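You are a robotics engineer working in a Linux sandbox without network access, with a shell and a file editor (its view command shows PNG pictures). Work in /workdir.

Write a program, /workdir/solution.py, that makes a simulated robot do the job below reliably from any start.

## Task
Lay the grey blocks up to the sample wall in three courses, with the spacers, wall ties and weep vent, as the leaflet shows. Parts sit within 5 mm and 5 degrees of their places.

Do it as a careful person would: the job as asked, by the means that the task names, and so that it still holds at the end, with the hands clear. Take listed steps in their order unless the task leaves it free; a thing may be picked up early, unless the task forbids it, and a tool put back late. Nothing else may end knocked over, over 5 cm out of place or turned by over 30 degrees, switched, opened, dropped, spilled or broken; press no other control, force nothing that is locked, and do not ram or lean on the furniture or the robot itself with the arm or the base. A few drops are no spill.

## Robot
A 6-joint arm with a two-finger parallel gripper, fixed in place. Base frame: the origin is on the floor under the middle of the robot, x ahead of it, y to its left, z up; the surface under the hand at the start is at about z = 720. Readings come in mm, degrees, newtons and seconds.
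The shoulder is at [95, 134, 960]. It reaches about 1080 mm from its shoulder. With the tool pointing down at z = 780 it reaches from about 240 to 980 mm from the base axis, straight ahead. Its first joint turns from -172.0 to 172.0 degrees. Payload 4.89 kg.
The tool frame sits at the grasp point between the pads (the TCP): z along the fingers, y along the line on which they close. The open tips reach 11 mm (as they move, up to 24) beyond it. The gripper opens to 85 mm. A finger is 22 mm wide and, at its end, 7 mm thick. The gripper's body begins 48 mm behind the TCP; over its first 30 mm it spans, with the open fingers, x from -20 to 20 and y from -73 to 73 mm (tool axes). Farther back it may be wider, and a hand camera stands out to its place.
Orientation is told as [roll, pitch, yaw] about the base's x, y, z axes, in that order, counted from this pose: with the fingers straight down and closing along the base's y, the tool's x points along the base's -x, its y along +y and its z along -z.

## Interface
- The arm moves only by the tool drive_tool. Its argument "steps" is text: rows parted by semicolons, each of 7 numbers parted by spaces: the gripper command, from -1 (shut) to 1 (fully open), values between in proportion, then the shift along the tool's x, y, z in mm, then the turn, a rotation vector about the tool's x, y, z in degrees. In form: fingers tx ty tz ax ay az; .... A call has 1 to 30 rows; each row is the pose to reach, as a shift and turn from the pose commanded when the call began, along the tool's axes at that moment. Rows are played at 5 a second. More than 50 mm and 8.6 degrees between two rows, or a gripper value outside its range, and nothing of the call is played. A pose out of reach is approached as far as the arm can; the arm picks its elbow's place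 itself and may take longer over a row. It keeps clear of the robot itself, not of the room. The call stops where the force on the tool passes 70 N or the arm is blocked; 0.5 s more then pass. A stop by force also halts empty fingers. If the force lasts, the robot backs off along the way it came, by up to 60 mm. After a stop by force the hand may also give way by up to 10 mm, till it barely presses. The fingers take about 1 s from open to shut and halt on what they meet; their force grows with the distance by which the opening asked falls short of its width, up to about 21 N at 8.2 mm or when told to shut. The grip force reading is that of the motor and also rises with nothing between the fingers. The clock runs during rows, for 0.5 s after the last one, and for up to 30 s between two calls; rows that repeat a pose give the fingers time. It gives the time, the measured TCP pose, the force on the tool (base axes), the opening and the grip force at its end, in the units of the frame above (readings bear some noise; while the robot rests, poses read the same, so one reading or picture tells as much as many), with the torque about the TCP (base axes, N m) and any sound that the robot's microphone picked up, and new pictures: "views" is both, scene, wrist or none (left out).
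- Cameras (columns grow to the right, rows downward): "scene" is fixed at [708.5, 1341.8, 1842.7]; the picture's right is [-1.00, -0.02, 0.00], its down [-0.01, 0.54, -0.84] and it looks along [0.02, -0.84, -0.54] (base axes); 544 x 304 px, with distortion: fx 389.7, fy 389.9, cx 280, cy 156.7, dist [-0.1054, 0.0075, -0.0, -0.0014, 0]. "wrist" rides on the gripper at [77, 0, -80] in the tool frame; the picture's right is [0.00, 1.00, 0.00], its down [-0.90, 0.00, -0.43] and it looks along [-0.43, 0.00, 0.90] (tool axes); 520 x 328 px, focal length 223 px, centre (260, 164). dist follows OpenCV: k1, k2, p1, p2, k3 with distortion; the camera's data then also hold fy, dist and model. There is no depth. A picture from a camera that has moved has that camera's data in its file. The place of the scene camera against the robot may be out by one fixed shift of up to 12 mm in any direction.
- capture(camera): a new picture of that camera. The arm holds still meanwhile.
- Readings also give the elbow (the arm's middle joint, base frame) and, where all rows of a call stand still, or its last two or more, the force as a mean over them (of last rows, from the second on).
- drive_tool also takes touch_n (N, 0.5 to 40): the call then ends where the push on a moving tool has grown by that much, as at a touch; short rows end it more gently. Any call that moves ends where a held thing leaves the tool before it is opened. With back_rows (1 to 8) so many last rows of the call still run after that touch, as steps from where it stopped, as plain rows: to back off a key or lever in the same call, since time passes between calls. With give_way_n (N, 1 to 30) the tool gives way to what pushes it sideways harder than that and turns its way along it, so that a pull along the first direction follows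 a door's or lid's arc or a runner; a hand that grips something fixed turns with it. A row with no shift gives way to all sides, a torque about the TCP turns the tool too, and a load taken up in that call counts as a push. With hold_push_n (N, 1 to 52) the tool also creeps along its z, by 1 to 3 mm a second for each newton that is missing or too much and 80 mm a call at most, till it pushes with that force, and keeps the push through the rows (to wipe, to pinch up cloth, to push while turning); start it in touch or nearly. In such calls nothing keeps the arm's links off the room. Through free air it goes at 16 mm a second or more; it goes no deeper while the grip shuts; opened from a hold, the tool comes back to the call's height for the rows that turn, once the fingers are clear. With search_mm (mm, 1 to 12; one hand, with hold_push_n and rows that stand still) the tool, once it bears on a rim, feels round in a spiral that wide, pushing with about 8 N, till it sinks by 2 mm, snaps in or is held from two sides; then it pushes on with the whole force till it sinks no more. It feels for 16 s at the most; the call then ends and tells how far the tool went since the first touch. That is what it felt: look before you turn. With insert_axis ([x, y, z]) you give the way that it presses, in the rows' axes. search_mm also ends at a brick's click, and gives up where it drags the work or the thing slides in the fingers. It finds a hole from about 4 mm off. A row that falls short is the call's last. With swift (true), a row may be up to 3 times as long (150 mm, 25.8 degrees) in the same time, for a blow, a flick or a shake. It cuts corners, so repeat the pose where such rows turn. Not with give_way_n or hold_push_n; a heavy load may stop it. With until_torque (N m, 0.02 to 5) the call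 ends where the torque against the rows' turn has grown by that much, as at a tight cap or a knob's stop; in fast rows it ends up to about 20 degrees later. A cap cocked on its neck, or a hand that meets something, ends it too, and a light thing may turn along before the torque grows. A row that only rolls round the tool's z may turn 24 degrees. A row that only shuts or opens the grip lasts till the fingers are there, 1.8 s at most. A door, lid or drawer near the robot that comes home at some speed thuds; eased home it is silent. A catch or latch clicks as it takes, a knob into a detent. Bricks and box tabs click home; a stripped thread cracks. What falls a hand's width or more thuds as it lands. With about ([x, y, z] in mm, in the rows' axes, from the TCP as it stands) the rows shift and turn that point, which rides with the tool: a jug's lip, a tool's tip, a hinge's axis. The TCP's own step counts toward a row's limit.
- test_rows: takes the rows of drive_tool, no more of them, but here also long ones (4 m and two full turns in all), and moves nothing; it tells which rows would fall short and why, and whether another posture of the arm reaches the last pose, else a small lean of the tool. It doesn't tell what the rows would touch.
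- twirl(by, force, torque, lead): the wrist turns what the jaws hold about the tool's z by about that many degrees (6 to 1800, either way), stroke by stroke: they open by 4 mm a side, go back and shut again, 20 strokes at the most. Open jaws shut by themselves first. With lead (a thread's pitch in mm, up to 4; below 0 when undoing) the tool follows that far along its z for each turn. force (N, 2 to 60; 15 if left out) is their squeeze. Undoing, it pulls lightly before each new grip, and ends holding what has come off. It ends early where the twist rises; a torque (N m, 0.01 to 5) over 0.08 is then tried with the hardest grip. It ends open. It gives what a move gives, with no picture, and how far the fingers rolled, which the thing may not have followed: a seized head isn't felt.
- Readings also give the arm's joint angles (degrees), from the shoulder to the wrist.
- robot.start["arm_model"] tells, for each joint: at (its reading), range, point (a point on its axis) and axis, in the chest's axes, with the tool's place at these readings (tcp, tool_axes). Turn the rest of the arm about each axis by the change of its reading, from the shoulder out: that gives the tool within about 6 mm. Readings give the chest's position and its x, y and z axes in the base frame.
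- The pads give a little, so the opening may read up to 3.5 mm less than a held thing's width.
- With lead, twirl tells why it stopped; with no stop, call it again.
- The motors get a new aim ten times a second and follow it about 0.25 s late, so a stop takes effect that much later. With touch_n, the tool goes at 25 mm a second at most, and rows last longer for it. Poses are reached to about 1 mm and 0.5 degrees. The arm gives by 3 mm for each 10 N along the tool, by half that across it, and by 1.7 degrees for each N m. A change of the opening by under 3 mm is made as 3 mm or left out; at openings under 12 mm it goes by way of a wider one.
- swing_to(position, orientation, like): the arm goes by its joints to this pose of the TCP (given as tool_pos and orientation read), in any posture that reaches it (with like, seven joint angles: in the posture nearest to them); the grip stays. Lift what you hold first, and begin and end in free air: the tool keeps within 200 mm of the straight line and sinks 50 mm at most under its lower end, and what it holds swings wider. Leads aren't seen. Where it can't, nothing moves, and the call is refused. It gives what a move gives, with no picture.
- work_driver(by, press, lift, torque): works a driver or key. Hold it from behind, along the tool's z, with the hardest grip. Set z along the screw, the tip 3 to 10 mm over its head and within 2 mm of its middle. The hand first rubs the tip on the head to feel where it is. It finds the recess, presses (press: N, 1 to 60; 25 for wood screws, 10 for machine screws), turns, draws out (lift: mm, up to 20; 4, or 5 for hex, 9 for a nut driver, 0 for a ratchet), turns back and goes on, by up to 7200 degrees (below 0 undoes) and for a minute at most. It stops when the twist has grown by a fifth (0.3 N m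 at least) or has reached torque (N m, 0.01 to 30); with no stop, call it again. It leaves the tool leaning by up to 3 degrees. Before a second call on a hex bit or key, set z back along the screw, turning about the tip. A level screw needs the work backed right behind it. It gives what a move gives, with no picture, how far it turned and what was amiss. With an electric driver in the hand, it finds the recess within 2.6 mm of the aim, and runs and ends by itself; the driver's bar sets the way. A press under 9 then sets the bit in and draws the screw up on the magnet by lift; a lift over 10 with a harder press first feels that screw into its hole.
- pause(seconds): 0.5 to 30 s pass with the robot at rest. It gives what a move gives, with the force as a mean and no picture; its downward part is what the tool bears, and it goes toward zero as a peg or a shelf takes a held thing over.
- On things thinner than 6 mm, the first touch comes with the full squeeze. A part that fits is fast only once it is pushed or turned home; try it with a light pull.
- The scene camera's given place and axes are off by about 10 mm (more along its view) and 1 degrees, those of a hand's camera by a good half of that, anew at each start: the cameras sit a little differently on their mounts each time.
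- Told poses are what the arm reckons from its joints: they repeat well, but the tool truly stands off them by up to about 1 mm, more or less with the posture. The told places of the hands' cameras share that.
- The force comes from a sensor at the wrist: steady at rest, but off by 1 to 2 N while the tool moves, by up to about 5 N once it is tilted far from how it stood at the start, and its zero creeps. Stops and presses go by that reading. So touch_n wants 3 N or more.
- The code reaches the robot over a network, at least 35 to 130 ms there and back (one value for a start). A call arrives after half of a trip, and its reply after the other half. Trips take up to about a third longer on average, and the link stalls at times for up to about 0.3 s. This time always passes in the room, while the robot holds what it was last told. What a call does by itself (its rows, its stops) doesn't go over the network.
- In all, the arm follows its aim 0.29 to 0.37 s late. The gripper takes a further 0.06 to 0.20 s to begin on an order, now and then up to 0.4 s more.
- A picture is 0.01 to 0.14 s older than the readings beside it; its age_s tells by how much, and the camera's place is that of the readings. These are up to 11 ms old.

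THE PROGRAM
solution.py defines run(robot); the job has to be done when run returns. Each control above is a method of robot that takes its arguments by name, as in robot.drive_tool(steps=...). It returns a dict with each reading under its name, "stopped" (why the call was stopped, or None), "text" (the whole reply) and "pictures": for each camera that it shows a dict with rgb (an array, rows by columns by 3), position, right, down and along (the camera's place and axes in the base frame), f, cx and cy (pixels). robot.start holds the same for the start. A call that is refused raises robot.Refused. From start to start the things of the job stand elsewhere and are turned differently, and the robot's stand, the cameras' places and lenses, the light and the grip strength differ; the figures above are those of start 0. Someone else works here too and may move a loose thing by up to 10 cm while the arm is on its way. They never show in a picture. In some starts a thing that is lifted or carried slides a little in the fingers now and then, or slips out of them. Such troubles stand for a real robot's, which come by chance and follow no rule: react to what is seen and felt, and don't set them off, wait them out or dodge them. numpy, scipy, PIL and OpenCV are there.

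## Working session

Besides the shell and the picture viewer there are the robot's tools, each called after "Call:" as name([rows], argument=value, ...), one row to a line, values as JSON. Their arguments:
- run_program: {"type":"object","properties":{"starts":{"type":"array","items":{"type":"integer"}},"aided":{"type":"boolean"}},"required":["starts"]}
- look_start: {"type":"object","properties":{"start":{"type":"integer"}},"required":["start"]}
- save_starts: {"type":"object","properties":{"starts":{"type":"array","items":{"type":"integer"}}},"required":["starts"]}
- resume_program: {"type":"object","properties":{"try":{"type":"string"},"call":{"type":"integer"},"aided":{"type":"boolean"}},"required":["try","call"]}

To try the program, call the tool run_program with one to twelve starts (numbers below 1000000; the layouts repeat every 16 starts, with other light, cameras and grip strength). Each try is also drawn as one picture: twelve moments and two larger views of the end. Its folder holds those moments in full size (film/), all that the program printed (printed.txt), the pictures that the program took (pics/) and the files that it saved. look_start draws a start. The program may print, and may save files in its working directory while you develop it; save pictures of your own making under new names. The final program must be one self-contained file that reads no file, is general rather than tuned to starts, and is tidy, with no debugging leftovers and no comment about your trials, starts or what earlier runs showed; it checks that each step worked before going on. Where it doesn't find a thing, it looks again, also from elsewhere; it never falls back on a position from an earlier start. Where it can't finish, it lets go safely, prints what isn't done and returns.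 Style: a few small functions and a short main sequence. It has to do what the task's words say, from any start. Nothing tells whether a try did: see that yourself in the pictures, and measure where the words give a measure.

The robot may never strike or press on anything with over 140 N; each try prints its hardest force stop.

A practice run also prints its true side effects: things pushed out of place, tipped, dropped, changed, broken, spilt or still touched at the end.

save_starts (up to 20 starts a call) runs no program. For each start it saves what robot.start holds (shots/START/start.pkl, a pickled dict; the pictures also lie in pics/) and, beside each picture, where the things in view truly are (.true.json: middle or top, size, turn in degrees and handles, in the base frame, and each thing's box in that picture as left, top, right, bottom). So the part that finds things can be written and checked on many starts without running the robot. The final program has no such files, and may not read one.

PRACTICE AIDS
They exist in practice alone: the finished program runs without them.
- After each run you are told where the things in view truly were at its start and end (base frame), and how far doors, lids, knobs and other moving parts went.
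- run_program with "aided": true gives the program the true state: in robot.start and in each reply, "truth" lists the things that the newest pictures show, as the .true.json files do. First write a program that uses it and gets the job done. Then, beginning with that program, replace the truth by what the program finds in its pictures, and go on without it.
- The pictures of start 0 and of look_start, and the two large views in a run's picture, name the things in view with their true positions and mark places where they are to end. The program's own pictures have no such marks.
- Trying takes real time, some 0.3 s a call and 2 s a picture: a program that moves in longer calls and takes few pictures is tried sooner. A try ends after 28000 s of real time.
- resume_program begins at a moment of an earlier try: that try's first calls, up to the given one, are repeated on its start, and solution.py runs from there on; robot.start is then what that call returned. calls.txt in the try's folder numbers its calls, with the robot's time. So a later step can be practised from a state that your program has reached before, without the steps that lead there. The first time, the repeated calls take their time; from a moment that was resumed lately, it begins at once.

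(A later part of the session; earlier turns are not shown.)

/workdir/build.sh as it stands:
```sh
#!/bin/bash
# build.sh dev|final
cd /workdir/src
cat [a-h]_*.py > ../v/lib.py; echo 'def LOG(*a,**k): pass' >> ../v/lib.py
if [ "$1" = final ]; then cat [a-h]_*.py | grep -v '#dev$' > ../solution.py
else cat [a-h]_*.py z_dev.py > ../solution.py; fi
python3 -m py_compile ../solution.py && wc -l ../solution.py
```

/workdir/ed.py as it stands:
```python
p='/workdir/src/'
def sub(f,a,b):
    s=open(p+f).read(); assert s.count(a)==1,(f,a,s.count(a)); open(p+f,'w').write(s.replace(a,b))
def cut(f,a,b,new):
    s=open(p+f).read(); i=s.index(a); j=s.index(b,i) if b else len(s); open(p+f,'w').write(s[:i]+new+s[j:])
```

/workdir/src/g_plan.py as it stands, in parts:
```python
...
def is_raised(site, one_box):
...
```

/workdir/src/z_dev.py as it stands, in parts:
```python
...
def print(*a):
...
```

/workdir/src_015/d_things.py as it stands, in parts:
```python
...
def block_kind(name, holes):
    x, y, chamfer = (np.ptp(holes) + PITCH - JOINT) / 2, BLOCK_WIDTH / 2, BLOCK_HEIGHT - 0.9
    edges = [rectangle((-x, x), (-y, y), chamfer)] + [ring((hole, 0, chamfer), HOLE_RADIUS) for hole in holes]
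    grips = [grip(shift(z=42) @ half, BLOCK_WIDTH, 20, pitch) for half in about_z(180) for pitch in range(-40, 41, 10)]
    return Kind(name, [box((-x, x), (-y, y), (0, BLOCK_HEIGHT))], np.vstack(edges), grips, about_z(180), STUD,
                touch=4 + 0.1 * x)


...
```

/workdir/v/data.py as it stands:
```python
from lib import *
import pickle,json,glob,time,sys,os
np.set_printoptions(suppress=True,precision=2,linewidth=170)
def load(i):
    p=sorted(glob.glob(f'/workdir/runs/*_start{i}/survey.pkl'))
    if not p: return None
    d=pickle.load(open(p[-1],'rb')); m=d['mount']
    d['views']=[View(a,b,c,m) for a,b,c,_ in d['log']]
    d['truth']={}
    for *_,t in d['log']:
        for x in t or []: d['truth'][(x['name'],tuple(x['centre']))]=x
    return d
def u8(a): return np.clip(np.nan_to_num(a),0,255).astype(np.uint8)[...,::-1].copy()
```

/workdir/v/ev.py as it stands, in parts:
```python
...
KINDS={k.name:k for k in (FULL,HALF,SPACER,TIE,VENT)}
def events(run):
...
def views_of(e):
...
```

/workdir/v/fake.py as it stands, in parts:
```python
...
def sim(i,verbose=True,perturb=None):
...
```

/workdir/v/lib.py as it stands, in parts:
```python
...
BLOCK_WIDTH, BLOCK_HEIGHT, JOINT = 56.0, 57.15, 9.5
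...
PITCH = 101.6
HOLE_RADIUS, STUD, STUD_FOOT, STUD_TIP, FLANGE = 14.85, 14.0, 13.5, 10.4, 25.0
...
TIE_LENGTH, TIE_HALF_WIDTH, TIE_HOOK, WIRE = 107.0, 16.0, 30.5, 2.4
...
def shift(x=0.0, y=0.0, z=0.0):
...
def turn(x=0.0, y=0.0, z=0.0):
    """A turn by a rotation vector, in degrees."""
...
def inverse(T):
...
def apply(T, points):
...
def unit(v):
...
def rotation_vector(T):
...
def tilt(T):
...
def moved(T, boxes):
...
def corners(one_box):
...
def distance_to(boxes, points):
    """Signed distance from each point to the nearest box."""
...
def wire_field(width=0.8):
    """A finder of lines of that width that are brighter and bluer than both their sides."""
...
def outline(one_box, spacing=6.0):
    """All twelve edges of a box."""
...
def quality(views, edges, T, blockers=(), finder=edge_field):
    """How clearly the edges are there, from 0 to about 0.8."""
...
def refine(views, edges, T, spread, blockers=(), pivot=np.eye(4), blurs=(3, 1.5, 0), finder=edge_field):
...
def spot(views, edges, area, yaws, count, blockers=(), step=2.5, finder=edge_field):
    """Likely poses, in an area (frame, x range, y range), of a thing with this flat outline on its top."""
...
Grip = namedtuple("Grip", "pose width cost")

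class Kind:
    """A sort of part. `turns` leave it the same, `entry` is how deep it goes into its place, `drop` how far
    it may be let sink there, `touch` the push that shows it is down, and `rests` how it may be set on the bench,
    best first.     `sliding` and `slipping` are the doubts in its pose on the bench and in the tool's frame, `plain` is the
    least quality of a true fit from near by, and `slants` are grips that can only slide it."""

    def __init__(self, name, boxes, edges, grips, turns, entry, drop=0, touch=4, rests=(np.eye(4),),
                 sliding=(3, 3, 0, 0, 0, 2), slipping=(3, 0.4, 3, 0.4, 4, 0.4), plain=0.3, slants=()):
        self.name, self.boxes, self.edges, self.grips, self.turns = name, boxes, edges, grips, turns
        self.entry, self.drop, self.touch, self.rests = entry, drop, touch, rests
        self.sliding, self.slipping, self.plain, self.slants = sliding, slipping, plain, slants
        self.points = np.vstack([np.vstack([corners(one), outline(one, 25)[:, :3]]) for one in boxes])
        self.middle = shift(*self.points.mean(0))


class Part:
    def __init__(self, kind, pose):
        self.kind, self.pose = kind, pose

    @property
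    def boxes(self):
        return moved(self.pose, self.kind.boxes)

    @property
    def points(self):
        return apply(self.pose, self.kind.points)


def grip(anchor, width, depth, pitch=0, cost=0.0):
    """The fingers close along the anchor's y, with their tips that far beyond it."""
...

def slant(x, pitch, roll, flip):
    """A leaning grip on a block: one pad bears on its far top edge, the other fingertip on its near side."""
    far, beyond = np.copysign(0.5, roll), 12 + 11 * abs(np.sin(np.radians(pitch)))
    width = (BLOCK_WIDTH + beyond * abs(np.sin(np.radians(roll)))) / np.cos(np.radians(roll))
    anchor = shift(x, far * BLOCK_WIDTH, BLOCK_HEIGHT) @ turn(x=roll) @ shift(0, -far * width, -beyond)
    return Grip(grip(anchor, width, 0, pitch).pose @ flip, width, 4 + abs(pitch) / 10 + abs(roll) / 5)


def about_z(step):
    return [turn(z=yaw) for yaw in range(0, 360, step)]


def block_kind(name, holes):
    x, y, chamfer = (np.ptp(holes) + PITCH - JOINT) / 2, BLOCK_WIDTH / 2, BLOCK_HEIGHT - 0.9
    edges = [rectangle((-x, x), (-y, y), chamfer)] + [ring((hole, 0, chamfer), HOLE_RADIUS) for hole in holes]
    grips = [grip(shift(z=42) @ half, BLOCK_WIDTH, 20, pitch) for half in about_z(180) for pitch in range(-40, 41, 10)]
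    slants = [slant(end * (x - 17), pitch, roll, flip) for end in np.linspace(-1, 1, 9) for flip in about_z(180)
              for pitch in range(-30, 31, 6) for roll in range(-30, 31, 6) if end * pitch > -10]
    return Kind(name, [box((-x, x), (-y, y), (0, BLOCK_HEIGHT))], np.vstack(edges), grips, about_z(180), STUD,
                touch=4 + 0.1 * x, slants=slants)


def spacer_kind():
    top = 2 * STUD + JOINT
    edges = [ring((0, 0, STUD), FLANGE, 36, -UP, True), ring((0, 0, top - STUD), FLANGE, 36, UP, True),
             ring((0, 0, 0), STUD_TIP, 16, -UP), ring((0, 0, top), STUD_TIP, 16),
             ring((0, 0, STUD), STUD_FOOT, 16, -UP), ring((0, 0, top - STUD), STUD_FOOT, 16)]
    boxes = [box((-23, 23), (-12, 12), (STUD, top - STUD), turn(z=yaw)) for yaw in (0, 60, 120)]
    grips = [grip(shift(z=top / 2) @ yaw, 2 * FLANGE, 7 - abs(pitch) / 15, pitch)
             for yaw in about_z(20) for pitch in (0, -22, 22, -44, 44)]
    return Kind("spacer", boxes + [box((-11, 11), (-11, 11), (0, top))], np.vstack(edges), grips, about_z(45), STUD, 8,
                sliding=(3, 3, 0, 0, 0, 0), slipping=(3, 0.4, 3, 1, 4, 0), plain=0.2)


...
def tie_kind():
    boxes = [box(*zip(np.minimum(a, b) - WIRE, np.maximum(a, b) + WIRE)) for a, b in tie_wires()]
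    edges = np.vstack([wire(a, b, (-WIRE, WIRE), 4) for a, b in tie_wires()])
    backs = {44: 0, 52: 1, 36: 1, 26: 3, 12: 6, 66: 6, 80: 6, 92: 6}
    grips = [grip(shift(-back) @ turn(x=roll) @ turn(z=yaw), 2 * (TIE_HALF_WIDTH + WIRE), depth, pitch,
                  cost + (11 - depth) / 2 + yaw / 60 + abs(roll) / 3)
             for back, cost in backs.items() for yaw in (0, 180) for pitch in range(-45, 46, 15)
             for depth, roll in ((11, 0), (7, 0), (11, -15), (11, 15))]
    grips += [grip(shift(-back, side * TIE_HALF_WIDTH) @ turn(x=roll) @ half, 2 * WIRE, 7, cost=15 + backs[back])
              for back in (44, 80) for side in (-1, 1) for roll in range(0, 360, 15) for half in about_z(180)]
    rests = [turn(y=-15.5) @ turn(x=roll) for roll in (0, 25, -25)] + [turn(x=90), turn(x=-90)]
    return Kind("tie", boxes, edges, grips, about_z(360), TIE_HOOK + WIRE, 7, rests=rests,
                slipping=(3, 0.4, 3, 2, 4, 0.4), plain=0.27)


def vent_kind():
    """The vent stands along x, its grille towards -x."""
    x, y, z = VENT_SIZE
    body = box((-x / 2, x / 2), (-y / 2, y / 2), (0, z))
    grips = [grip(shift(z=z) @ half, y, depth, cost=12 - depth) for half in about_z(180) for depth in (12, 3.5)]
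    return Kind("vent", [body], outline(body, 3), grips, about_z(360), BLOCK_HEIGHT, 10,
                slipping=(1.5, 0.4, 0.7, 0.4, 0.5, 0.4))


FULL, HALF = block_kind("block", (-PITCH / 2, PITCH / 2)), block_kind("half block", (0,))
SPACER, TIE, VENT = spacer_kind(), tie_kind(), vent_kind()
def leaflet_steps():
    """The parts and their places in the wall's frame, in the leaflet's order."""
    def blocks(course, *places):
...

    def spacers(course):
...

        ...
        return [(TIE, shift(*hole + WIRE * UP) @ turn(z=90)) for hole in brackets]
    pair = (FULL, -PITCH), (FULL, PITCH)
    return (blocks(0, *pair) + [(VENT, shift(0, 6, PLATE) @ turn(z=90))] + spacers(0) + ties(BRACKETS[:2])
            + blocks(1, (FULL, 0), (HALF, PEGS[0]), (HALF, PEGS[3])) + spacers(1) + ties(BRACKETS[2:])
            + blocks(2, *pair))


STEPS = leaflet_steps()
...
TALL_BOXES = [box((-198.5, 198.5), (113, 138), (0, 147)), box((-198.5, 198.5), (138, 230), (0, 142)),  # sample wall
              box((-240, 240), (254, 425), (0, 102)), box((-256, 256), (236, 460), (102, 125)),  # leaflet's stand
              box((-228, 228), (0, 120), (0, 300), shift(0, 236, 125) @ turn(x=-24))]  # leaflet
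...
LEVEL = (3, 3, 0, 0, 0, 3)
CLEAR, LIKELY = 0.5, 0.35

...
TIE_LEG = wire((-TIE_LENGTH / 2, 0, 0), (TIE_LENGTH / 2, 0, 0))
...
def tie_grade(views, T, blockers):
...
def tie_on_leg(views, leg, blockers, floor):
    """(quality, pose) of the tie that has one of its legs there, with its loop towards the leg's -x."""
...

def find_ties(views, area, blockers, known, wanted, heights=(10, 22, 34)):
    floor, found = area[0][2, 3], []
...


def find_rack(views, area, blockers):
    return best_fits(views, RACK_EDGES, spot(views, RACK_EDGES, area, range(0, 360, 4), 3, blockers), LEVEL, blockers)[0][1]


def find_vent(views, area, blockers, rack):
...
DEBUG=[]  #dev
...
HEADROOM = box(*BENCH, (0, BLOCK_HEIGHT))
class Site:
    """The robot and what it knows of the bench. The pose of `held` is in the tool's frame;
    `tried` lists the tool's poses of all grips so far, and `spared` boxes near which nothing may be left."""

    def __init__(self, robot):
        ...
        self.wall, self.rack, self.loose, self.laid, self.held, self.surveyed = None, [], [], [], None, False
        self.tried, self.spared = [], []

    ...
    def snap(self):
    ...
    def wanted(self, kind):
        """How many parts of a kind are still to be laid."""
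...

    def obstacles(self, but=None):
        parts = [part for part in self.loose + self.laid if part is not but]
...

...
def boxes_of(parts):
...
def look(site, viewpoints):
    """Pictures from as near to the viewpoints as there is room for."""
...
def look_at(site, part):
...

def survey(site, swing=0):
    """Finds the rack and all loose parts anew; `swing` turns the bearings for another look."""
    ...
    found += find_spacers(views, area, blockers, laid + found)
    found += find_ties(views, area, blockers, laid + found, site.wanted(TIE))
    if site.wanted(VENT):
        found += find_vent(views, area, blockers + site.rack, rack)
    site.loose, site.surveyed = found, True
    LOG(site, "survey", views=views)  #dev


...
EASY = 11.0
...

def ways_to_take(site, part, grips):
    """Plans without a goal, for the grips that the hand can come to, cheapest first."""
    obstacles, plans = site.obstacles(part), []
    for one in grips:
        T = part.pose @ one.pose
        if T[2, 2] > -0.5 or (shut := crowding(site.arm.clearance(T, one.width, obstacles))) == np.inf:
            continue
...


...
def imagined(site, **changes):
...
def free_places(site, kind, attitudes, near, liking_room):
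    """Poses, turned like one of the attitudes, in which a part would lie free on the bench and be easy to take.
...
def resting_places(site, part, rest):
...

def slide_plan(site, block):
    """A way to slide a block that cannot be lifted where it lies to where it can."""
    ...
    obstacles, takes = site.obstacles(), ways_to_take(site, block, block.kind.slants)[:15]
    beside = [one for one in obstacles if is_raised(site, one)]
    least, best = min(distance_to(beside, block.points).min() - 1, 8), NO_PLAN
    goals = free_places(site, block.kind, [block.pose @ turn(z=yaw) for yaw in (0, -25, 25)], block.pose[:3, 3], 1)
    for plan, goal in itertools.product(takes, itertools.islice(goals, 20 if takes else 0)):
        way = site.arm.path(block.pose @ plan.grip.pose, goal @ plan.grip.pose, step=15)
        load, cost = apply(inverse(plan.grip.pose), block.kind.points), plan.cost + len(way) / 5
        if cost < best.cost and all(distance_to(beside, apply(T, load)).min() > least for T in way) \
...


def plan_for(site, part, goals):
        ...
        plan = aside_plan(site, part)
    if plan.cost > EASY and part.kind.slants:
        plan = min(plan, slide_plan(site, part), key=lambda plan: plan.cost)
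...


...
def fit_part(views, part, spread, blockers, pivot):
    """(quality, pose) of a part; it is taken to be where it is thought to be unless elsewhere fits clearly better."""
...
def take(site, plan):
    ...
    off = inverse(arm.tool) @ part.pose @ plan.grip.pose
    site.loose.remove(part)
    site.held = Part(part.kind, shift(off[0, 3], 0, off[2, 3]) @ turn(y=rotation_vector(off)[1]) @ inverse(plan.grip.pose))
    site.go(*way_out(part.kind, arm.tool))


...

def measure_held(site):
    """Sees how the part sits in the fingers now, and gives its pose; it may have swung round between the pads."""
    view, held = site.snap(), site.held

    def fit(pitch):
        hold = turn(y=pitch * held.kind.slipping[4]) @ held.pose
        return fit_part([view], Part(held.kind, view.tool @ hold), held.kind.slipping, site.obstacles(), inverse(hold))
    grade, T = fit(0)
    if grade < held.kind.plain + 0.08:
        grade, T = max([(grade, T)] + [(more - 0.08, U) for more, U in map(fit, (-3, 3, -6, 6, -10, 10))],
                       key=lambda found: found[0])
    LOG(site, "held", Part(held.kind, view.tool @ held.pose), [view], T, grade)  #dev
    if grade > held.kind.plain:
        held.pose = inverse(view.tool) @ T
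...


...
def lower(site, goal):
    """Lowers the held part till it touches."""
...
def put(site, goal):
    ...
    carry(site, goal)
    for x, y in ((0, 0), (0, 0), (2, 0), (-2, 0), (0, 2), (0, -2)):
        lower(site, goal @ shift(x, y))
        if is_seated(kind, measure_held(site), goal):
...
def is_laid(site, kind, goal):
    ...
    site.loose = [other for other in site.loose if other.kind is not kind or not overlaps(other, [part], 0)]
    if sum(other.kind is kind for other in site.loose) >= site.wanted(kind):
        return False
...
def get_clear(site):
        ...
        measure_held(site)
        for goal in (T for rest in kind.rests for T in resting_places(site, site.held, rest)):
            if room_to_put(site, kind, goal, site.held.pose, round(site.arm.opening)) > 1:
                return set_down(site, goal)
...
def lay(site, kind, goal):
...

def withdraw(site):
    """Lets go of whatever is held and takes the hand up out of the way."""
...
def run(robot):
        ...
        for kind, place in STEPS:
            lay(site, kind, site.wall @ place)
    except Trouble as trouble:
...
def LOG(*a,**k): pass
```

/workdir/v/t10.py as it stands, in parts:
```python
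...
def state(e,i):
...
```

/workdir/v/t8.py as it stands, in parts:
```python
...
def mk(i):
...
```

```bash
cd /workdir/v; python3 lg.py 018_start32 20 | cut -c1-150; grep -n " tie\| down " ../runs/018_start32/log.txt | grep -A14 "plan lay tie.*cost [12][0-9]\." | cut -c1-175 | sed 's/stopped in row/row/; s/: the force on the tool changed by as much a//' | head -60
```

```text
== 018_start32 [519 t845] c
   [38] survey B(-427,-
   [38 t56] plan set aside spacer [ 45. -52.   0.] cost 7.6 open 76 tilt 0 to [ 450. -170.    0.]
   40 confirm spacer q0.01 at 46.3 -49.7 0.0 | 0.0 0.0 135.0 d 0.7 -2.5 0.0 0.0 0.0 0.0
   looking again: the spacer is not where it was
   [60] survey B(-426,-
   [77 t140] plan slide block [-377.  243.    0.] cost 15.1 open 85 tilt 25 to [-360.  190.    0.]
   87 confirm block q0.57 at -361.4 195.0 0.0 | 0.0 0.0 -25.5 d -3.4 3.9 0.0 0.0 0.0 -0.1
   [122 t216] down stoppe[ 0.7  0.3 -6.4]
   [202 t346] plan lay tie [248.  23.  31.] cost 14.3 open 63 tilt 21 to [-102.   95.   68.]
   [225 t390] plan lay tie [394. 302.  31.] cost 14.7 open 63 tilt 21 to [102.  95.  68.]
   [259 t442] plan slide half block [316. 287.   0.] cost 13.8 open 73 tilt 20 to [330. 250.   0.]
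   [379 t644] plan lay tie [247.  97.  31.] cost 23.9 open 14 tilt 21 to [  0.  95. 134.]
   389 held tie q0.42 at -0.5 95.6 192.5 | -3.9 -2.2 91.7 d 0.8 1.0 5.5 -3.7 -2.0 1.5
   [392 t668] down stoppe[ -1.9   6.6 -33.6]
   396 held tie q0.5 at 0.4 93.7 177.7 | -3.3 -1.4 90.9 d -0.9 -0.5 -1.5 -3.2 -1.8 0.8
   [399 t675] down stoppe[ -3.    3.6 -32.8]
   [406 t683] down stoppe[ -2.5   0.5 -12.7]
   [413 t690] down stoppe[ -4.3   0.5 -26.1]
   [420 t696] down stoppe[ -8.9  -0.2 -31.1]
   [427 t703] down stoppe[ -8.3  -0.9 -29.9]
   looking again: the tie does not go into its place
   436 held tie q0.41 at 39.5 -169.2 104.7 | 0.1 -18.2 -0.0 d -1.1 0.3 3.6 -0.0 -2.6 -0.1
   [462] survey B(-427,
   min q {'spacer': 0.01, 'block': 0.46, 'vent': 0.45, 'tie': 0.34, 'half block': 0.5}
69:[202 t346] plan lay tie [248.  23.  31.] cost 14.3 open 63 tilt 21 to [-102.   95.   68.]
70:[204 t351] confirm tie q0.56 at 248.2 22.5 30.9 | 0.1 -14.4 84.1 d 0.0 0.1 0.0 0.0 0.0 0.1 ERR [ 90.1 -24.6 -67.4] yaw -37.9 tilt 0
71:[207 t355] confirm tie q0.48 at 248.3 22.1 30.7 | 0.1 -14.4 84.3 d -0.5 -0.2 0.0 0.0 -0.0 0.2 ERR [ 90.4 -25.1 -67.5] yaw -37.7 tilt 0
73:[211 t363] held tie q0.34 at -102.3 95.3 119.2 | 1.7 -2.0 89.1 d -0.1 0.8 -0.8 1.9 -1.8 -0.6 ERR [48.  42.3 31.9] yaw -19.9 tilt 0
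74:[214 t370] down row 3 [-0.5  0.3 -0.7]
75:[216 t371] held tie q0.46 at -101.6 95.4 68.4 | 0.7 0.2 90.1 d 0.1 0.0 0.0 0.8 0.4 0.3 ERR [-1.1 41.8 17.1] yaw 0.1 tilt 0
76:[219 t375] confirm tie q0.46 at -101.8 95.2 67.4 | 0.0 0.0 90.1 d 0.5 0.2 -0.2 0.0 0.0 0.1 ERR [-1.  41.6 15.9] yaw 0.1 tilt 0
77:[225 t390] confirm tie q0.49 at 394.3 301.8 30.7 | 0.1 -14.5 151.2 d -0.0 -0.2 -0.1 -0.2 0.4 -0.2 ERR [-0.4  0.1 -0.6] yaw 0.2 tilt 15
78:[225 t390] plan lay tie [394. 302.  31.] cost 14.7 open 63 tilt 21 to [102.  95.  68.]
79:[227 t394] confirm tie q0.53 at 394.3 301.7 30.7 | 0.2 -14.5 151.2 d -0.1 0.0 0.0 0.0 -0.0 -0.0 ERR [-0.4 -0.  -0.6] yaw 0.2 tilt 15
80:[230 t398] confirm tie q0.52 at 394.7 302.0 30.7 | 0.2 -14.5 151.0 d -0.2 -0.4 0.0 0.0 -0.0 -0.1 ERR [-0.1  0.2 -0.7] yaw 0.0 tilt 15
82:[234 t407] held tie q0.36 at 101.9 93.5 119.3 | 0.2 -0.6 90.2 d -1.2 0.1 -0.6 0.2 -0.6 0.3 ERR [-0.3 -0.2 -1.7] yaw 0.2 tilt 0
83:[237 t413] down row 3 [ 0.4 -0.5  0.7]
84:[239 t414] held tie q0.41 at 102.7 94.6 67.0 | -1.0 0.3 89.2 d 0.2 -0.1 -0.3 -0.7 0.7 -0.4 ERR [ 0.6 -0.  -1.2] yaw 0.2 tilt 0
85:[242 t417] confirm tie q0.49 at 102.8 94.5 67.1 | 0.0 0.0 89.3 d -0.2 -1.2 -0.4 0.0 0.0 -0.7 ERR [-0.1 -0.8 -1.4] yaw 0.3 tilt 0
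91:[254 t438] down row 3 [ 0.2 -0.1  0.2]
104:[281 t484] down row 3 [ 0.3 -0.4 -0.3]
112:[298 t512] down row 3 [ 0.5 -0.3  0.2]
120:[315 t539] down row 3 [ 0.5 -0.9 -3.5]
128:[332 t563] down row 3 [-0.4  0.7 -2.8]
136:[349 t591] down row 3 [ 0.5 -0.  -2.7]
144:[367 t621] down row 3 [ 0.4  0.6 -2.1]
147:[379 t644] confirm tie q0.48 at 246.7 96.9 30.9 | 0.5 -14.9 -81.5 d 0.1 0.0 -0.5 -0.4 0.6 -0.0 ERR [137.5 102.5 -50.7] yaw 9.5 tilt 0
148:[379 t644] plan lay tie [247.  97.  31.] cost 23.9 open 14 tilt 21 to [  0.  95. 134.]
149:[381 t649] confirm tie q0.53 at 246.2 96.9 30.9 | 0.5 -14.9 -81.2 d -0.0 -0.5 0.0 0.0 -0.0 0.3 ERR [136.7 102.4 -50.8] yaw 9.8 tilt 0
150:[384 t653] confirm tie q0.51 at 246.7 97.0 30.9 | 0.5 -14.9 -81.3 d 0.0 0.5 0.0 -0.0 -0.0 -0.1 ERR [137.3 102.5 -50.7] yaw 9.7 tilt 0
152:[389 t664] held tie q0.42 at -0.5 95.6 192.5 | -3.9 -2.2 91.7 d 0.8 1.0 5.5 -3.7 -2.0 1.5 ERR [-49.3  43.5  38.1] yaw -1.3 tilt 0
153:[392 t668] down row 1 [ -1.9   6.6 -33.6]
154:[394 t669] held tie q0.45 at -0.8 94.1 170.4 | -0.4 -2.0 90.5 d -0.0 0.9 1.9 -0.6 -1.8 0.9 ERR [ 0.1 41.1 50.2] yaw 0.6 tilt 0
155:[396 t671] held tie q0.50 at 0.4 93.7 177.7 | -3.3 -1.4 90.9 d -0.9 -0.5 -1.5 -3.2 -1.8 0.8 ERR [-49.3  41.2  24. ] yaw -2.1 tilt 0
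156:[399 t675] down row 1 [ -3.    3.6 -32.8]
157:[401 t676] held tie q0.52 at 1.0 92.8 165.0 | -2.7 -1.0 90.3 d -1.8 -0.7 -2.7 -2.8 -0.9 0.5 ERR [ 2.3 39.5 45.6] yaw 0.4 tilt 0
158:[403 t678] held tie q0.54 at 0.2 94.0 177.6 | -1.9 0.2 90.4 d -1.2 -0.4 -1.4 -1.8 0.1 0.0 ERR [-50.4  41.2  25.3] yaw -2.6 tilt 0
159:[406 t683] down row 2 [ -2.5   0.5 -12.7]
160:[408 t684] held tie q0.54 at -0.7 96.3 148.5 | -0.4 -2.2 90.7 d 0.4 0.7 1.5 -0.4 -2.3 0.7 ERR [ 0.3 43.4 28. ] yaw 0.7 tilt 0
161:[410 t685] held tie q0.53 at -0.0 94.5 178.7 | -0.8 -0.7 90.4 d -1.3 -0.0 -0.5 -0.8 -0.5 0.2 ERR [-50.8  41.8  25.5] yaw -2.6 tilt 0
162:[413 t690] down row 2 [ -4.3   0.5 -26.1]
163:[415 t691] held tie q0.48 at -0.7 94.2 162.7 | -0.9 -3.2 90.9 d 0.8 0.2 2.2 -0.8 -2.7 0.7 ERR [ 0.6 41.6 41.3] yaw 0.9 tilt 0
```

```bash
cd /workdir/v; for s in 37 38 40 44; do python3 lg.py 018_start$s 20 | cut -c1-140; done
```

```text
== 018_start37 [446 t820] c
   [38] survey B(-395,-
   [38 t60] plan set aside spacer [-37. -52.   0.] cost 8.0 open 76 tilt 0 to [-120. -170.    0.]
   [53 t98] plan set aside spacer [168. -50.   0.] cost 8.3 open 76 tilt 0 to [ -90. -110.    0.]
   [87 t162] plan slide block [-308.  233.    0.] cost 16.3 open 85 tilt 30 to [-330.  190.    0.]
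   [94 t179] shut 68.4 of 72
   98 confirm block q0.64 at -321.7 203.9 0.0 | 0.0 0.0 138.6 d 1.9 -16.1 0.0 0.0 0.0 -3.9
   [98 t186] plan slide block [-322.  204.    0.] cost 9.5 open 75 tilt 10 to [-330.  190.    0.]
   [145 t273] down stoppe[ 0.5 -0.7 -6.1]
   147 held vent q0.4 at 0.5 5.9 14.1 | 0.3 -0.4 89.7 d -0.1 0.1 -0.1 0.3 -0.0 -0.3
   150 confirm vent q0.39 at 1.2 4.3 8.6 | 0.0 0.0 91.4 d -1.7 -1.2 0.6 0.0 0.0 1.4
   235 held tie q0.3 at -101.8 95.0 120.6 | 0.3 -0.6 89.7 d 0.5 0.2 -0.1 0.3 -0.5 -0.0
   258 held tie q0.31 at 101.2 95.2 122.2 | 0.2 -0.2 90.2 d -0.0 0.3 -0.3 0.0 -0.1 -0.0
   min q {'spacer': 0.27, 'block': 0.42, 'vent': 0.39, 'tie': 0.3, 'half block': 0.47}
== 018_start38 [420 t737] c
   [38] survey B(-393,-
   60 confirm block q0.37 at -413.3 68.4 0.0 | 0.0 0.0 9.1 d 0.3 0.1 0.0 0.0 0.0 0.1
   64 held block q0.4 at 101.8 0.3 67.8 | -0.1 0.1 0.5 d 0.1 0.2 -0.4 -0.0 -0.1 0.5
   [195 t355] plan lay tie [442. 134.  36.] cost 17.1 open 21 tilt 1 to [102.  95.  68.]
   209 held tie q0.41 at 101.3 93.6 65.4 | 0.2 2.6 90.2 d -0.8 0.1 -3.1 0.1 2.6 0.2
   217 confirm block q0.4 at 409.8 -140.8 0.0 | 0.0 0.0 0.6 d 0.4 0.0 0.0 0.0 0.0 0.1
   [315 t561] plan lay spacer [247. 217.   0.] cost 15.3 open 76 tilt 44 to [152.   0. 118.]
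   looking again: the tie cannot be taken where it lies
   [353] survey B(-393,
   368 held tie q0.33 at -0.2 93.7 185.4 | 0.2 3.2 90.0 d -1.5 0.0 -1.5 -0.2 3.1 0.0
   [376 t665] plan slide block [-393.  -44.    0.] cost 4.8 open 82 tilt 0 to [-390.  -20.    0.]
   395 held block q0.4 at -102.1 -0.7 174.0 | 0.0 0.4 0.2 d -0.3 0.1 -0.2 0.0 0.2 0.3
   400 held block q0.38 at -100.6 0.1 141.7 | -0.2 -0.2 0.3 d 0.7 0.2 -0.1 -0.1 -0.3 0.1
   408 confirm block q0.37 at -345.9 -114.9 0.0 | 0.0 0.0 0.8 d 0.1 0.3 0.0 0.0 0.0 0.3
   min q {'block': 0.37, 'vent': 0.42, 'spacer': 0.27, 'tie': 0.33, 'half block': 0.46}
== 018_start40 [437 t786] c
   [38] survey B(-179,-
   [38 t61] plan set aside spacer [-118.  -50.    0.] cost 8.3 open 76 tilt 0 to [360. 250.   0.]
   [72 t139] plan slide block [-318.  221.    0.] cost 13.6 open 85 tilt 25 to [-360.  160.    0.]
   82 confirm block q0.56 at -353.2 170.1 0.0 | 0.0 0.0 153.2 d -0.9 -12.1 0.0 0.0 0.0 2.8
   [82 t160] plan slide block [-353.  170.    0.] cost 7.6 open 85 tilt 10 to [-360.  160.    0.]
   93 confirm block q0.49 at -356.3 163.9 0.0 | 0.0 0.0 152.2 d -1.5 -5.2 0.0 0.0 0.0 -1.0
   [93 t181] plan slide block [-356.  164.    0.] cost 7.6 open 85 tilt 10 to [-360.  160.    0.]
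   104 confirm block q0.56 at -356.8 162.5 0.0 | 0.0 0.0 151.4 d -1.6 -3.7 0.0 0.0 0.0 -0.8
   [140 t273] down stoppe[-0.5 -0.6 -6.3]
   142 held vent q0.37 at 1.0 6.1 14.9 | -0.2 -0.1 90.2 d -0.4 -0.1 0.6 0.0 -0.2 0.2
   [362 t657] plan lay spacer [235. 219.   0.] cost 20.9 open 76 tilt 44 to [152.   0. 118.]
   372 held spacer q0.35 at 146.4 3.0 150.8 | -0.1 -0.7 134.9 d 6.9 1.8 -0.8 -0.0 -0.4 -0.2
   min q {'spacer': 0.27, 'block': 0.41, 'vent': 0.37, 'tie': 0.36, 'half block': 0.44}
== 018_start44 [450 t782] c
   [38] survey B(-380,-
   [38 t59] plan set aside spacer [-228.  113.    0.] cost 11.4 open 76 tilt 22 to [ 120. -170.    0.]
   [53 t98] plan slide block [-394.  284.    0.] cost 13.2 open 85 tilt 25 to [-360.  250.    0.]
   63 confirm block q0.62 at -359.9 253.6 -0.0 | 0.0 0.0 -21.6 d -1.3 3.3 -0.0 0.0 0.0 1.6
   [63 t119] plan slide block [-360.  254.   -0.] cost 7.6 open 85 tilt 10 to [-360.  250.    0.]
   214 held tie q0.33 at -101.0 93.7 120.0 | -0.6 1.4 89.9 d 0.3 -0.1 -0.8 -0.6 1.6 0.0
   237 held tie q0.32 at 102.1 94.9 121.0 | -0.3 -0.6 90.2 d 0.0 -0.1 0.7 -0.2 -0.7 -0.0
   looking again: the tie cannot be taken where it lies
   [385] survey B(-387,
   [391 t682] plan lay tie [347. 239.  30.] cost 14.5 open 63 tilt 14 to [ -0.  95. 134.]
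   435 held block q0.37 at 101.0 0.9 179.1 | -0.0 -9.7 -179.7 d 1.0 -0.5 1.2 0.1 -10.2 0.2
   [438 t770] down stoppe[  1.7  -0.3 -10.2]
   440 held block q0.48 at 100.7 0.0 148.4 | -0.2 5.4 -179.8 d -0.2 -0.1 -3.1 -0.2 6.4 0.2
   min q {'spacer': 0.28, 'block': 0.37, 'vent': 0.44, 'tie': 0.32, 'half block': 0.44}
```

```bash
cd /workdir/v; cat > t13.py <<'E'
from ev import *
for run in ('018_start32','018_start36','018_start38','018_start42','018_start44','018_start40'):
  for e in events(run):
    if e['tag']=='confirm' and e['part'][0]=='tie' and len(e['views'])>1:
        V=views_of(e); w=e['wall']; tie=Part(TIE,e['T']); c=apply(inverse(w),tie.points.mean(0))
        known=[Part(KINDS[n],T) for n,T in e['loose']+e['laid']]
        bl=moved(w,TALL_BOXES)+boxes_of([p for p in known if p.kind in (FULL,HALF)])
        DEBUG.clear(); t=time.time(); F=find_ties(V,(w,(c[0]-110,c[0]+110),(c[1]-110,c[1]+110)),bl,known,1)
        print(run,e['n'],len(V),c.round(),round(e['grade'],2),'true',round(tie_grade(V,e['T'],bl),2),[(float(g),round(float(abs(Part(TIE,U).points-tie.points).max()),1)) for g,U in DEBUG][:6],f'{time.time()-t:.1f}s')
E
python3 t13.py
```

```text
018_start32 202 3 [244. -20.  15.] 0.54 true 0.45 [(0.45, 0.8)] 0.2s
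018_start32 225 3 [431. 281.  15.] 0.49 true 0.42 [(0.42, 0.9)] 0.2s
018_start32 379 3 [240. 139.  15.] 0.48 true 0.42 [(0.42, 0.7), (0.42, 0.8), (0.42, 0.7), (0.42, 0.8), (0.42, 0.6), (0.42, 0.9)] 1.1s
018_start32 468 3 [   3. -168.   15.] 0.55 true 0.5 [(0.5, 1.3)] 0.2s
018_start36 170 3 [355. 107.  31.] 0.61 true 0.45 [(0.46, 1.2)] 0.2s
018_start36 193 3 [425. 107.  30.] 0.62 true 0.45 [(0.47, 1.0)] 0.2s
018_start36 337 3 [504. 178.  30.] 0.54 true 0.43 [(0.44, 2.6)] 0.2s
018_start36 382 3 [  -1. -167.   19.] 0.48 true 0.43 [(0.44, 3.8)] 0.2s
018_start38 172 3 [378. 323.  14.] 0.54 true 0.48 [(0.49, 0.6)] 0.2s
018_start38 195 3 [397. 130.  30.] 0.54 true 0.5 [(0.52, 1.1)] 0.2s
018_start38 359 3 [311. -34.  14.] 0.46 true 0.46 [(0.46, 0.8)] 0.2s
018_start42 44 3 [195.  59.  18.] 0.44 true 0.41 [(0.41, 0.5), (0.31, 112.6), (0.41, 0.5), (0.41, 0.5), (0.41, 0.5), (0.41, 0.5)] 1.3s
018_start42 243 3 [424. 106.  30.] 0.64 true 0.46 [(0.47, 0.6)] 0.2s
018_start42 266 3 [-153. -141.   15.] 0.57 true 0.51 [(0.34, 125.8), (0.33, 117.2), (0.52, 0.5)] 0.4s
018_start44 205 3 [495. 106.  30.] 0.65 true 0.47 [(0.49, 1.0)] 0.2s
018_start44 228 3 [425. 106.  30.] 0.65 true 0.48 [(0.5, 0.8)] 0.2s
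018_start44 391 3 [306. 231.  15.] 0.54 true 0.47 [(0.47, 0.5)] 0.2s
018_start40 219 3 [355. 107.  31.] 0.65 true 0.5 [(0.51, 0.8)] 0.2s
018_start40 242 3 [425. 107.  31.] 0.63 true 0.47 [(0.5, 0.9)] 0.2s
018_start40 386 3 [498. 202.  29.] 0.54 true 0.45 [(0.45, 0.7)] 0.2s
```

```bash
cd /workdir && python3 - <<'E'
from ed import *
# ties
cut('e_find.py','def find_ties(','def find_rack(','''def is_apart(points, parts):
    return all(distance_to(part.boxes, points).mean() > 10 for part in parts)


def find_ties(views, area, blockers, known, wanted):
    """(quality, tie) for all that may be ties, best first; the search ends once the wanted number are sure."""
    floor, fits = area[0][2, 3], []
    legs = [T @ shift(z=z) for z in (10, 22, 34)
            for T in spot(views, TIE_LEG + z * np.eye(13)[2], area, range(0, 180, 5), 20, blockers, finder=wire_field())]
    for leg in sorted(legs, key=lambda T: -quality(views, TIE_LEG, T, blockers, wire_field()))[:40]:
        sure = [tie for grade, tie in fits if grade > SURE_TIE]
        if len(sure) >= wanted or not is_apart(apply(leg, TIE_LEG[:, :3]), known + sure):
            continue
        leg = refine(views, TIE_LEG, leg, (8, 3, 8, 0, 10, 3), blockers, blurs=(1.5, 0), finder=wire_field())
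        grade, T = max((tie_on_leg(views, leg @ half, blockers, floor) for half in about_z(180)), key=lambda fit: fit[0])
        tie = Part(TIE, T)
        DEBUG.append((round(grade, 2), T))  #dev
        if grade > SURE_TIE - 0.14 and tie.points[:, 2].min() > floor - 12 and is_apart(tie.points, known + sure):
            fits.append((grade, tie))
    return sorted(fits, key=lambda fit: -fit[0])


''')
sub('e_find.py','CLEAR, LIKELY = 0.5, 0.35','CLEAR, LIKELY, SURE_TIE = 0.5, 0.35, 0.42')
sub('f_site.py','''def survey(site, swing=0):''','''def tie_near(site, guess, blockers):
    """The tie at a doubtful place, as a list of one or none, from a closer look."""
    x, y, _ = apply(inverse(site.wall), guess.points.mean(0))
    views, area = look_at(site, guess), (site.wall, (x - 110, x + 110), (y - 110, y + 110))
    fits = find_ties(views, area, blockers, site.laid + site.loose, 1) if views else []
    LOG(site, f"tie near {x:.0f} {y:.0f} {[round(grade, 2) for grade, _ in fits]}", views=views)  #dev
    return [tie for grade, tie in fits[:1] if grade > SURE_TIE - 0.05]


def survey(site, swing=0):''')
sub('f_site.py','''    found += find_ties(views, area, blockers, laid + found, site.wanted(TIE))
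    if site.wanted(VENT):
        found += find_vent(views, area, blockers + site.rack, rack)
    site.loose, site.surveyed = found, True
''','''    site.loose = found + (find_vent(views, area, blockers + site.rack, rack) if site.wanted(VENT) else [])
    for grade, tie in find_ties(views, area, blockers, laid + found, site.wanted(TIE))[:6]:
        if site.missing(TIE) and is_apart(tie.points, site.loose):
            site.loose += [tie] if grade > SURE_TIE else tie_near(site, tie, blockers)
    site.surveyed = True
''')
sub('f_site.py','''    def obstacles(self''','''    def missing(self, kind):
        return self.wanted(kind) > sum(part.kind is kind for part in self.loose)

    def obstacles(self''')
sub('h_act.py','''    if sum(other.kind is kind for other in site.loose) >= site.wanted(kind):''','''    if not site.missing(kind):''')
# slants
cut('d_things.py','def slant(','def about_z(','')
sub('d_things.py','''    slants = [slant(end * (x - 17), pitch, roll, flip) for end in np.linspace(-1, 1, 9) for flip in about_z(180)
              for pitch in range(-30, 31, 6) for roll in range(-30, 31, 6) if end * pitch > -10]
''','')
sub('d_things.py','''touch=4 + 0.1 * x, slants=slants)''','''touch=4 + 0.1 * x)''')
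cut('d_things.py','class Kind:','class Part:','''class Kind:
    """A sort of part. `turns` leave it the same, `entry` is how deep it goes into its place, `play` how far it may
    be off there, `drop` how far it may be let sink, `touch` the push that shows it is down, and `rests` how it may be
    set on the bench, best first. `sliding` and `slipping` are the doubts in its pose on the bench and in the tool's
    frame, and `plain` is the least quality of a true fit from near by."""

    def __init__(self, name, boxes, edges, grips, turns, entry, play=2.0, drop=0, touch=4, rests=(np.eye(4),),
                 sliding=(3, 3, 0, 0, 0, 2), slipping=(3, 0.4, 3, 0.4, 4, 0.4), plain=0.3):
        self.name, self.boxes, self.edges, self.grips, self.turns = name, boxes, edges, grips, turns
        self.entry, self.play, self.drop, self.touch, self.rests = entry, play, drop, touch, rests
        self.sliding, self.slipping, self.plain = sliding, slipping, plain
        self.points = np.vstack([np.vstack([corners(one), outline(one, 25)[:, :3]]) for one in boxes])
        self.middle = shift(*self.points.mean(0))


''')
sub('d_things.py','grips, about_z(45), STUD, 8,','grips, about_z(45), STUD, drop=8,')
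sub('d_things.py','TIE_HOOK + WIRE, 7, rests=rests,','TIE_HOOK + WIRE, drop=7, rests=rests,')
sub('d_things.py','BLOCK_HEIGHT, 10,','BLOCK_HEIGHT, play=0.9, drop=10, rests=(),')
sub('d_things.py','''    pair = (FULL, -PITCH), (FULL, PITCH)
    return (blocks(0, *pair) + ''','''    apart = 1.0  # the play on the pegs is used to widen the joint that takes the vent
    return (blocks(0, (FULL, -PITCH - apart), (FULL, PITCH + apart))
            + ''')
sub('d_things.py','''            + blocks(2, *pair))''','''            + blocks(2, (FULL, -PITCH), (FULL, PITCH)))''')
sub('g_plan.py','''def ways_to_take(site, part, grips):
    """Plans without a goal, for the grips that the hand can come to, cheapest first."""
    obstacles, plans = site.obstacles(part), []
    for one in grips:
        T = part.pose @ one.pose
''','''def ways_to_take(site, part, grips, enough=np.inf):
    """Plans without a goal, for the grips that the hand can come to, cheapest first."""
    obstacles, plans = site.obstacles(part), []
    for one in itertools.takewhile(lambda _: len(plans) < enough, grips):
        T = part.pose @ one.pose
''')
cut('g_plan.py','def slide_plan(','    beside = [one','''def slants(block):
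    """Leaning grips, good only for sliding: one pad bears on the block's far top edge, the other tip on its near side."""
    reach = block.kind.points[:, 0].max() - 14
    for end, pitch, roll, flip in np.random.default_rng(0).uniform(-1, 1, (8000, 4)) * [reach, 32, 33, 1]:
        far, beyond = np.copysign(0.5, roll), 12 + 11 * abs(np.sin(np.radians(pitch)))
        width = round((BLOCK_WIDTH + beyond * abs(np.sin(np.radians(roll)))) / np.cos(np.radians(roll)))
        anchor = shift(end, far * BLOCK_WIDTH, BLOCK_HEIGHT) @ turn(x=roll) @ shift(0, -far * width, -beyond)
        if end * pitch > -10 * reach:
            yield Grip(grip(anchor, width, 0, pitch).pose @ turn(z=180 * (flip > 0)), width,
                       8 + abs(pitch) / 10 + abs(roll) / 5)


def slide_plan(site, block):
    """A way to slide a block that cannot be lifted where it lies to where it can."""
    site = imagined(site, loose=[other for other in site.loose if other is not block])
    obstacles, takes = site.obstacles(), ways_to_take(site, block, slants(block), 200)[:15]
''')
sub('g_plan.py','''    goals = free_places(site, block.kind, [block.pose @ turn(z=yaw) for yaw in (0, -25, 25)], block.pose[:3, 3], 1)
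''','''    nearer = block.pose[:3, 3] + 90 * unit((site.arm.shoulder - block.pose[:3, 3]) * [1, 1, 0])
    goals = free_places(site, block.kind, [block.pose @ turn(z=yaw) for yaw in (0, -25, 25)], nearer, 1)
''')
sub('g_plan.py','plan.cost + len(way) / 5','plan.cost + 3 / len(way) + len(way) / 20')
sub('g_plan.py','if plan.cost > EASY and part.kind.slants:','if plan.cost > EASY and part.kind in (FULL, HALF):')
# held
cut('h_act.py','def measure_held(','    LOG(site, "held"','''def measure_held(site):
    """Sees how the part sits in the fingers now, and gives its pose; it may have sunk or swung between the pads."""
    view, held = site.snap(), site.held

    def fit(sink, pitch):
        hold = turn(y=pitch * held.kind.slipping[4]) @ held.pose
        part = Part(held.kind, shift(z=-sink) @ view.tool @ hold)
        return fit_part([view], part, held.kind.slipping, site.obstacles(), inverse(part.pose) @ view.tool)
    grade, T = fit(0, 0)
    if grade < held.kind.plain + 0.08:
        others = itertools.starmap(fit, itertools.product((0, 8, 16), (0, -3, 3, -6, 6, -10, 10)))
        grade, T = max([(grade, T)] + [(more - 0.05, U) for more, U in others], key=lambda found: found[0])
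''')
sub('h_act.py','''    for x, y in ((0, 0), (0, 0), (2, 0), (-2, 0), (0, 2), (0, -2)):
        lower(site, goal @ shift(x, y))''','''    for x, y in kind.play * np.array([(0, 0), (0, 0), (0, 1), (0, -1), (1, 0), (-1, 0), (0, 1.5), (0, -1.5)]):
        lower(site, goal @ shift(x, y))''')
sub('h_act.py','''    site.loose.remove(part)
''','''    site.loose.remove(part)
    site.source = part.pose
''')
sub('h_act.py','''        for goal in (T for rest in kind.rests for T in resting_places(site, site.held, rest)):
''','''        for goal in itertools.chain(*(resting_places(site, site.held, rest) for rest in kind.rests), [site.source]):
''')
sub('f_site.py','''        self.tried, self.spared = [], []''','''        self.source, self.tried, self.spared = None, [], []''')
sub('f_site.py','''The pose of `held` is in the tool's frame;
''','''The pose of `held` is in the tool's frame, `source` is where it lay,
''')
sub('h_act.py','''def withdraw(site):''','''def goal_of(site, kind, place):
    """Where a part belongs; the vent goes midway between the two blocks as they really stand."""
    off = np.mean([(inverse(site.wall) @ part.pose)[0, 3] for part in site.laid]) if kind is VENT else 0
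    return site.wall @ shift(off) @ place


def withdraw(site):''')
sub('h_act.py','lay(site, kind, site.wall @ place)','lay(site, kind, goal_of(site, kind, place))')
E
./build.sh dev; cd v; cat > t14.py <<'E'
from t10 import *
import lib
s=state(e,4); W=inverse(s.wall)
far=[p for p in s.loose if p.kind is FULL and (W@p.pose)[1,3]>200][0]
for label,laid in (('empty',0),('course0',9),('course1',17)):
    s2=imagined(s,loose=[far],laid=[Part(k,s.wall@T) for k,T in STEPS[:laid]]); t=time.time()
    pl=ways_to_take(s2,far,slants(far),200); t1=time.time()-t; p=slide_plan(s2,far)
    print(label,len(pl),len({id(q.grip) for q in pl}),p.cost,p.goal is not None and (W@p.goal)[:2,3],f'{t1:.1f} {time.time()-t:.1f}')
# held fallback on start 34
for ev in events('018_start34'):
    if ev['tag']=='held' and ev['n'] in (104,106,111,113,120):
        v=views_of(ev)[0]; s=mk(2); s.wall=ev['wall']; s.rack=ev['rack']; s.loose,s.laid=([Part(KINDS[n],T) for n,T in ev[k]] for k in ('loose','laid'))
        s.snap=lambda:v; s.held=Part(FULL,inverse(v.tool)@ev['part'][1]); t=time.time()
        lib.LOG=lambda site,tag,part,views,T,grade: print(round(grade,2),end=' ')
        T=measure_held(s); L=inverse(s.wall)@T; print(L[:3,3],rotation_vector(L),f'{time.time()-t:.1f}s')
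E
OMP_NUM_THREADS=1 python3 t14.py
```

```text
1424 ../solution.py
empty 12 4 19.43914631727799 [-360.  130.] 0.5 1.2
course0 12 4 19.43914631727799 [-360.  130.] 0.5 1.3
course1 9 3 19.43914631727799 [-360.  130.] 0.5 1.3
0.49 [-101.5     0.8     7.96] [ 0.12  0.05 -0.03] 2.0s
0.48 [-100.82   -0.45   18.96] [-0.44 -0.17 -0.03] 2.0s
0.47 [-100.57   -0.05    7.55] [ 0.06 -0.01 -0.12] 2.0s
0.47 [-102.54    0.13   15.34] [-0.28  0.35 -0.08] 2.1s
0.46 [-99.85  -0.58  15.1 ] [-0.48 -0.06 -0.08] 2.1s
```

```bash
cd /workdir && python3 - <<'E'
from ed import *
sub('g_plan.py','(8000, 4)','(30000, 4)')
E
./build.sh dev; cd v; cat > mc.py <<'E'
from fake import *
def perturb_with(seed,move):
    def perturb(site):
        g=np.random.default_rng(seed); site.arm.shoulder=site.arm.shoulder+g.normal(0,1.5,3)*[1,1,0.3]
        for p in site.loose:
            if p.kind is not VENT and not (p.kind is TIE and tilt(p.pose)<5): p.pose=shift(*g.normal(0,0.7,2))@p.pose@(turn(z=g.normal(0,0.5)) if p.kind is not TIE else np.eye(4))
        for _ in range(200*move):
            p=site.loose[g.integers(len(site.loose))]
            if p.kind is VENT or (p.kind is TIE and tilt(p.pose)<5): continue
            d=g.uniform(50,100)*unit(np.r_[g.normal(size=2),0]); q=Part(p.kind,shift(*d)@p.pose)
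            raised=[b for b in site.obstacles(p) if is_raised(site,b)]; pts=np.vstack([q.points,q.points*[1,1,0]+[0,0,site.wall[2,3]+2]])
            if distance_to(raised,pts).min()>8 and distance_to(moved(site.wall,[HEADROOM]),q.points*[1,1,0]+[0,0,site.wall[2,3]+28]).max()<-5:
                print('   moved',p.kind.name,apply(inverse(site.wall),p.pose[:3,3]).round(),'->',apply(inverse(site.wall),q.pose[:3,3]).round()); p.pose=q.pose; break
    return perturb
if __name__=='__main__':
    seed,move=int(sys.argv[1]),int(sys.argv[2])
    for i in (map(int,sys.argv[3:]) if sys.argv[3:] else sorted(P)): sim(i,True,perturb_with(seed*100+i,move))
E
export OMP_NUM_THREADS=1; (timeout 570 python3 mc.py 1 0 0 1 2 3 4 5 6 7 > m1.txt 2>&1 &) ; timeout 570 python3 mc.py 1 0 8 9 10 11 13 14 15 > m2.txt 2>&1; sleep 30; cat m1.txt m2.txt | cut -c1-150
```

```text
1424 ../solution.py
   aside spacer [ 450. -170.    0.]
   1 slide block at [-376.  244.    0.] cost 15.0 gripcost 12.2 open 85 tilt 21
   slide 1 block [-376.  244.] 0 -> [-360.  160.] 0 roll 21 x 82
   7 lay tie at [249.  21.  33.] cost 12.9 gripcost 6.0 open 63 tilt 21
   8 lay tie at [393. 302.  32.] cost 10.2 gripcost 8.0 open 63 tilt 15
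   10 slide half block at [316. 287.   0.] cost 16.1 gripcost 12.8 open 85 tilt 22
   slide 10 half block [316. 287.] 83 -> [330. 250.] 108 roll -21 x 24
   16 lay tie at [245.  98.  33.] cost 22.4 gripcost 15.0 open 14 tilt 21
0 laid 19 rows 1837 42s
   aside spacer [  90. -170.    0.]
   8 lay tie at [453.  94.  35.] cost 11.6 gripcost 8.0 open 46 tilt 0
   9 lay block at [-342.  164.    0.] cost 10.1 gripcost 6.0 open 82 tilt 30
1 laid 19 rows 1837 41s
   aside tie [-108. -170.   32.]
   aside spacer [  60. -170.    0.]
   aside spacer [ -90. -110.    0.]
   8 lay tie at [350. 195.  34.] cost 17.3 gripcost 15.0 open 31 tilt 17
   16 lay tie at [492. 138.  47.] cost 15.1 gripcost 7.0 open 63 tilt 11
   18 lay block at [-388.  217.    0.] cost 10.2 gripcost 6.0 open 82 tilt 30
2 laid 19 rows 1962 56s
   aside spacer [ 120. -140.    0.]
   1 slide block at [-338.  269.    0.] cost 13.9 gripcost 10.7 open 83 tilt 24
   slide 1 block [-338.  269.] 117 -> [-300.  190.] 92 roll -2 x -86
3 laid 19 rows 1682 43s
   1 slide block at [-362.  230.    0.] cost 17.4 gripcost 13.9 open 85 tilt 26
   slide 1 block [-362.  230.] 177 -> [-420.  100.] 152 roll 23 x -62
   16 lay tie at [525. 215.  33.] cost 12.4 gripcost 6.0 open 63 tilt 10
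4 laid 19 rows 1676 35s
   aside spacer [-120. -170.    0.]
   aside spacer [ -90. -110.    0.]
   0 slide block at [-308.  233.    0.] cost 16.6 gripcost 12.8 open 85 tilt 23
   slide 0 block [-308.  233.] 142 -> [-360.  190.] 167 roll 16 x 24
5 laid 19 rows 1816 51s
   15 lay spacer at [247. 216.   0.] cost 15.0 gripcost 8.8 open 76 tilt 44
   16 lay tie at [442. 134.  36.] cost 18.2 gripcost 15.0 open 21 tilt 4
   17 slide block at [-393.  -44.    0.] cost 10.9 gripcost 9.2 open 82 tilt 10
   slide 17 block [-393.  -44.] -1 -> [-390.   10.] -26 roll 1 x -72
6 laid 19 rows 1722 34s
   aside spacer [360. 250.   0.]
   0 slide block at [-317.  220.    0.] cost 15.9 gripcost 12.5 open 85 tilt 21
   slide 0 block [-317.  220.] 175 -> [-360.  160.] 150 roll 15 x -12
   15 lay spacer at [236. 219.   0.] cost 21.3 gripcost 8.8 open 76 tilt 44
8 laid 19 rows 1839 39s
   16 lay tie at [325. 163.  39.] cost 16.5 gripcost 11.0 open 53 tilt 12
9 laid 19 rows 1654 38s
   0 set aside tie at [237.  50.  33.] cost 10.8 gripcost 6.0 open 63 tilt 5
   aside tie [-108. -140.   32.]
   16 set aside tie at [552. 223.  20.] cost 27.5 gripcost 15.0 open 14 tilt 30
   aside tie [ 35. -95.  18.]
   16 lay tie at [ 35. -95.  18.] cost 21.4 gripcost 15.0 open 31 tilt 45
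   18 lay block at [ 411. -143.    0.] cost 10.2 gripcost 6.0 open 82 tilt 30
10 laid 19 rows 1935 49s
   1 slide block at [-368.  227.    0.] cost 15.3 gripcost 12.5 open 85 tilt 20
   slide 1 block [-368.  227.] 59 -> [-360.  160.] 84 roll -20 x -73
11 laid 19 rows 1694 34s
   aside spacer [ 180. -170.    0.]
   aside spacer [-120. -140.    0.]
   0 slide block at [-349.  274.    0.] cost 11.8 gripcost 10.1 open 84 tilt 9
   slide 0 block [-349.  274.] 41 -> [-330.  220.] 66 roll 8 x -65
13 laid 19 rows 1843 45s
   aside tie [-180.  -98.   32.]
   0 slide block at [-337.  212.    0.] cost 12.7 gripcost 10.7 open 85 tilt 12
   slide 0 block [-337.  212.] 8 -> [-390.  160.] -17 roll 11 x 33
   15 lay spacer at [-248.  118.    0.] cost 13.1 gripcost 4.4 open 76 tilt 22
   16 lay tie at [383. 200.  33.] cost 11.1 gripcost 8.0 open 63 tilt 2
14 laid 19 rows 1776 36s
   aside spacer [-180. -170.    0.]
   aside spacer [ 240. -170.    0.]
   0 slide block at [-319.  226.    0.] cost 13.4 gripcost 11.2 open 85 tilt 15
   slide 0 block [-319.  226.] 162 -> [-330.  190.] 137 roll -11 x 0
   1 slide block at [-484.  134.    0.] cost 14.5 gripcost 11.7 open 85 tilt 21
   slide 1 block [-484.  134.] 87 -> [-360.  130.] 62 roll 9 x -88
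15 laid 19 rows 1833 49s
```

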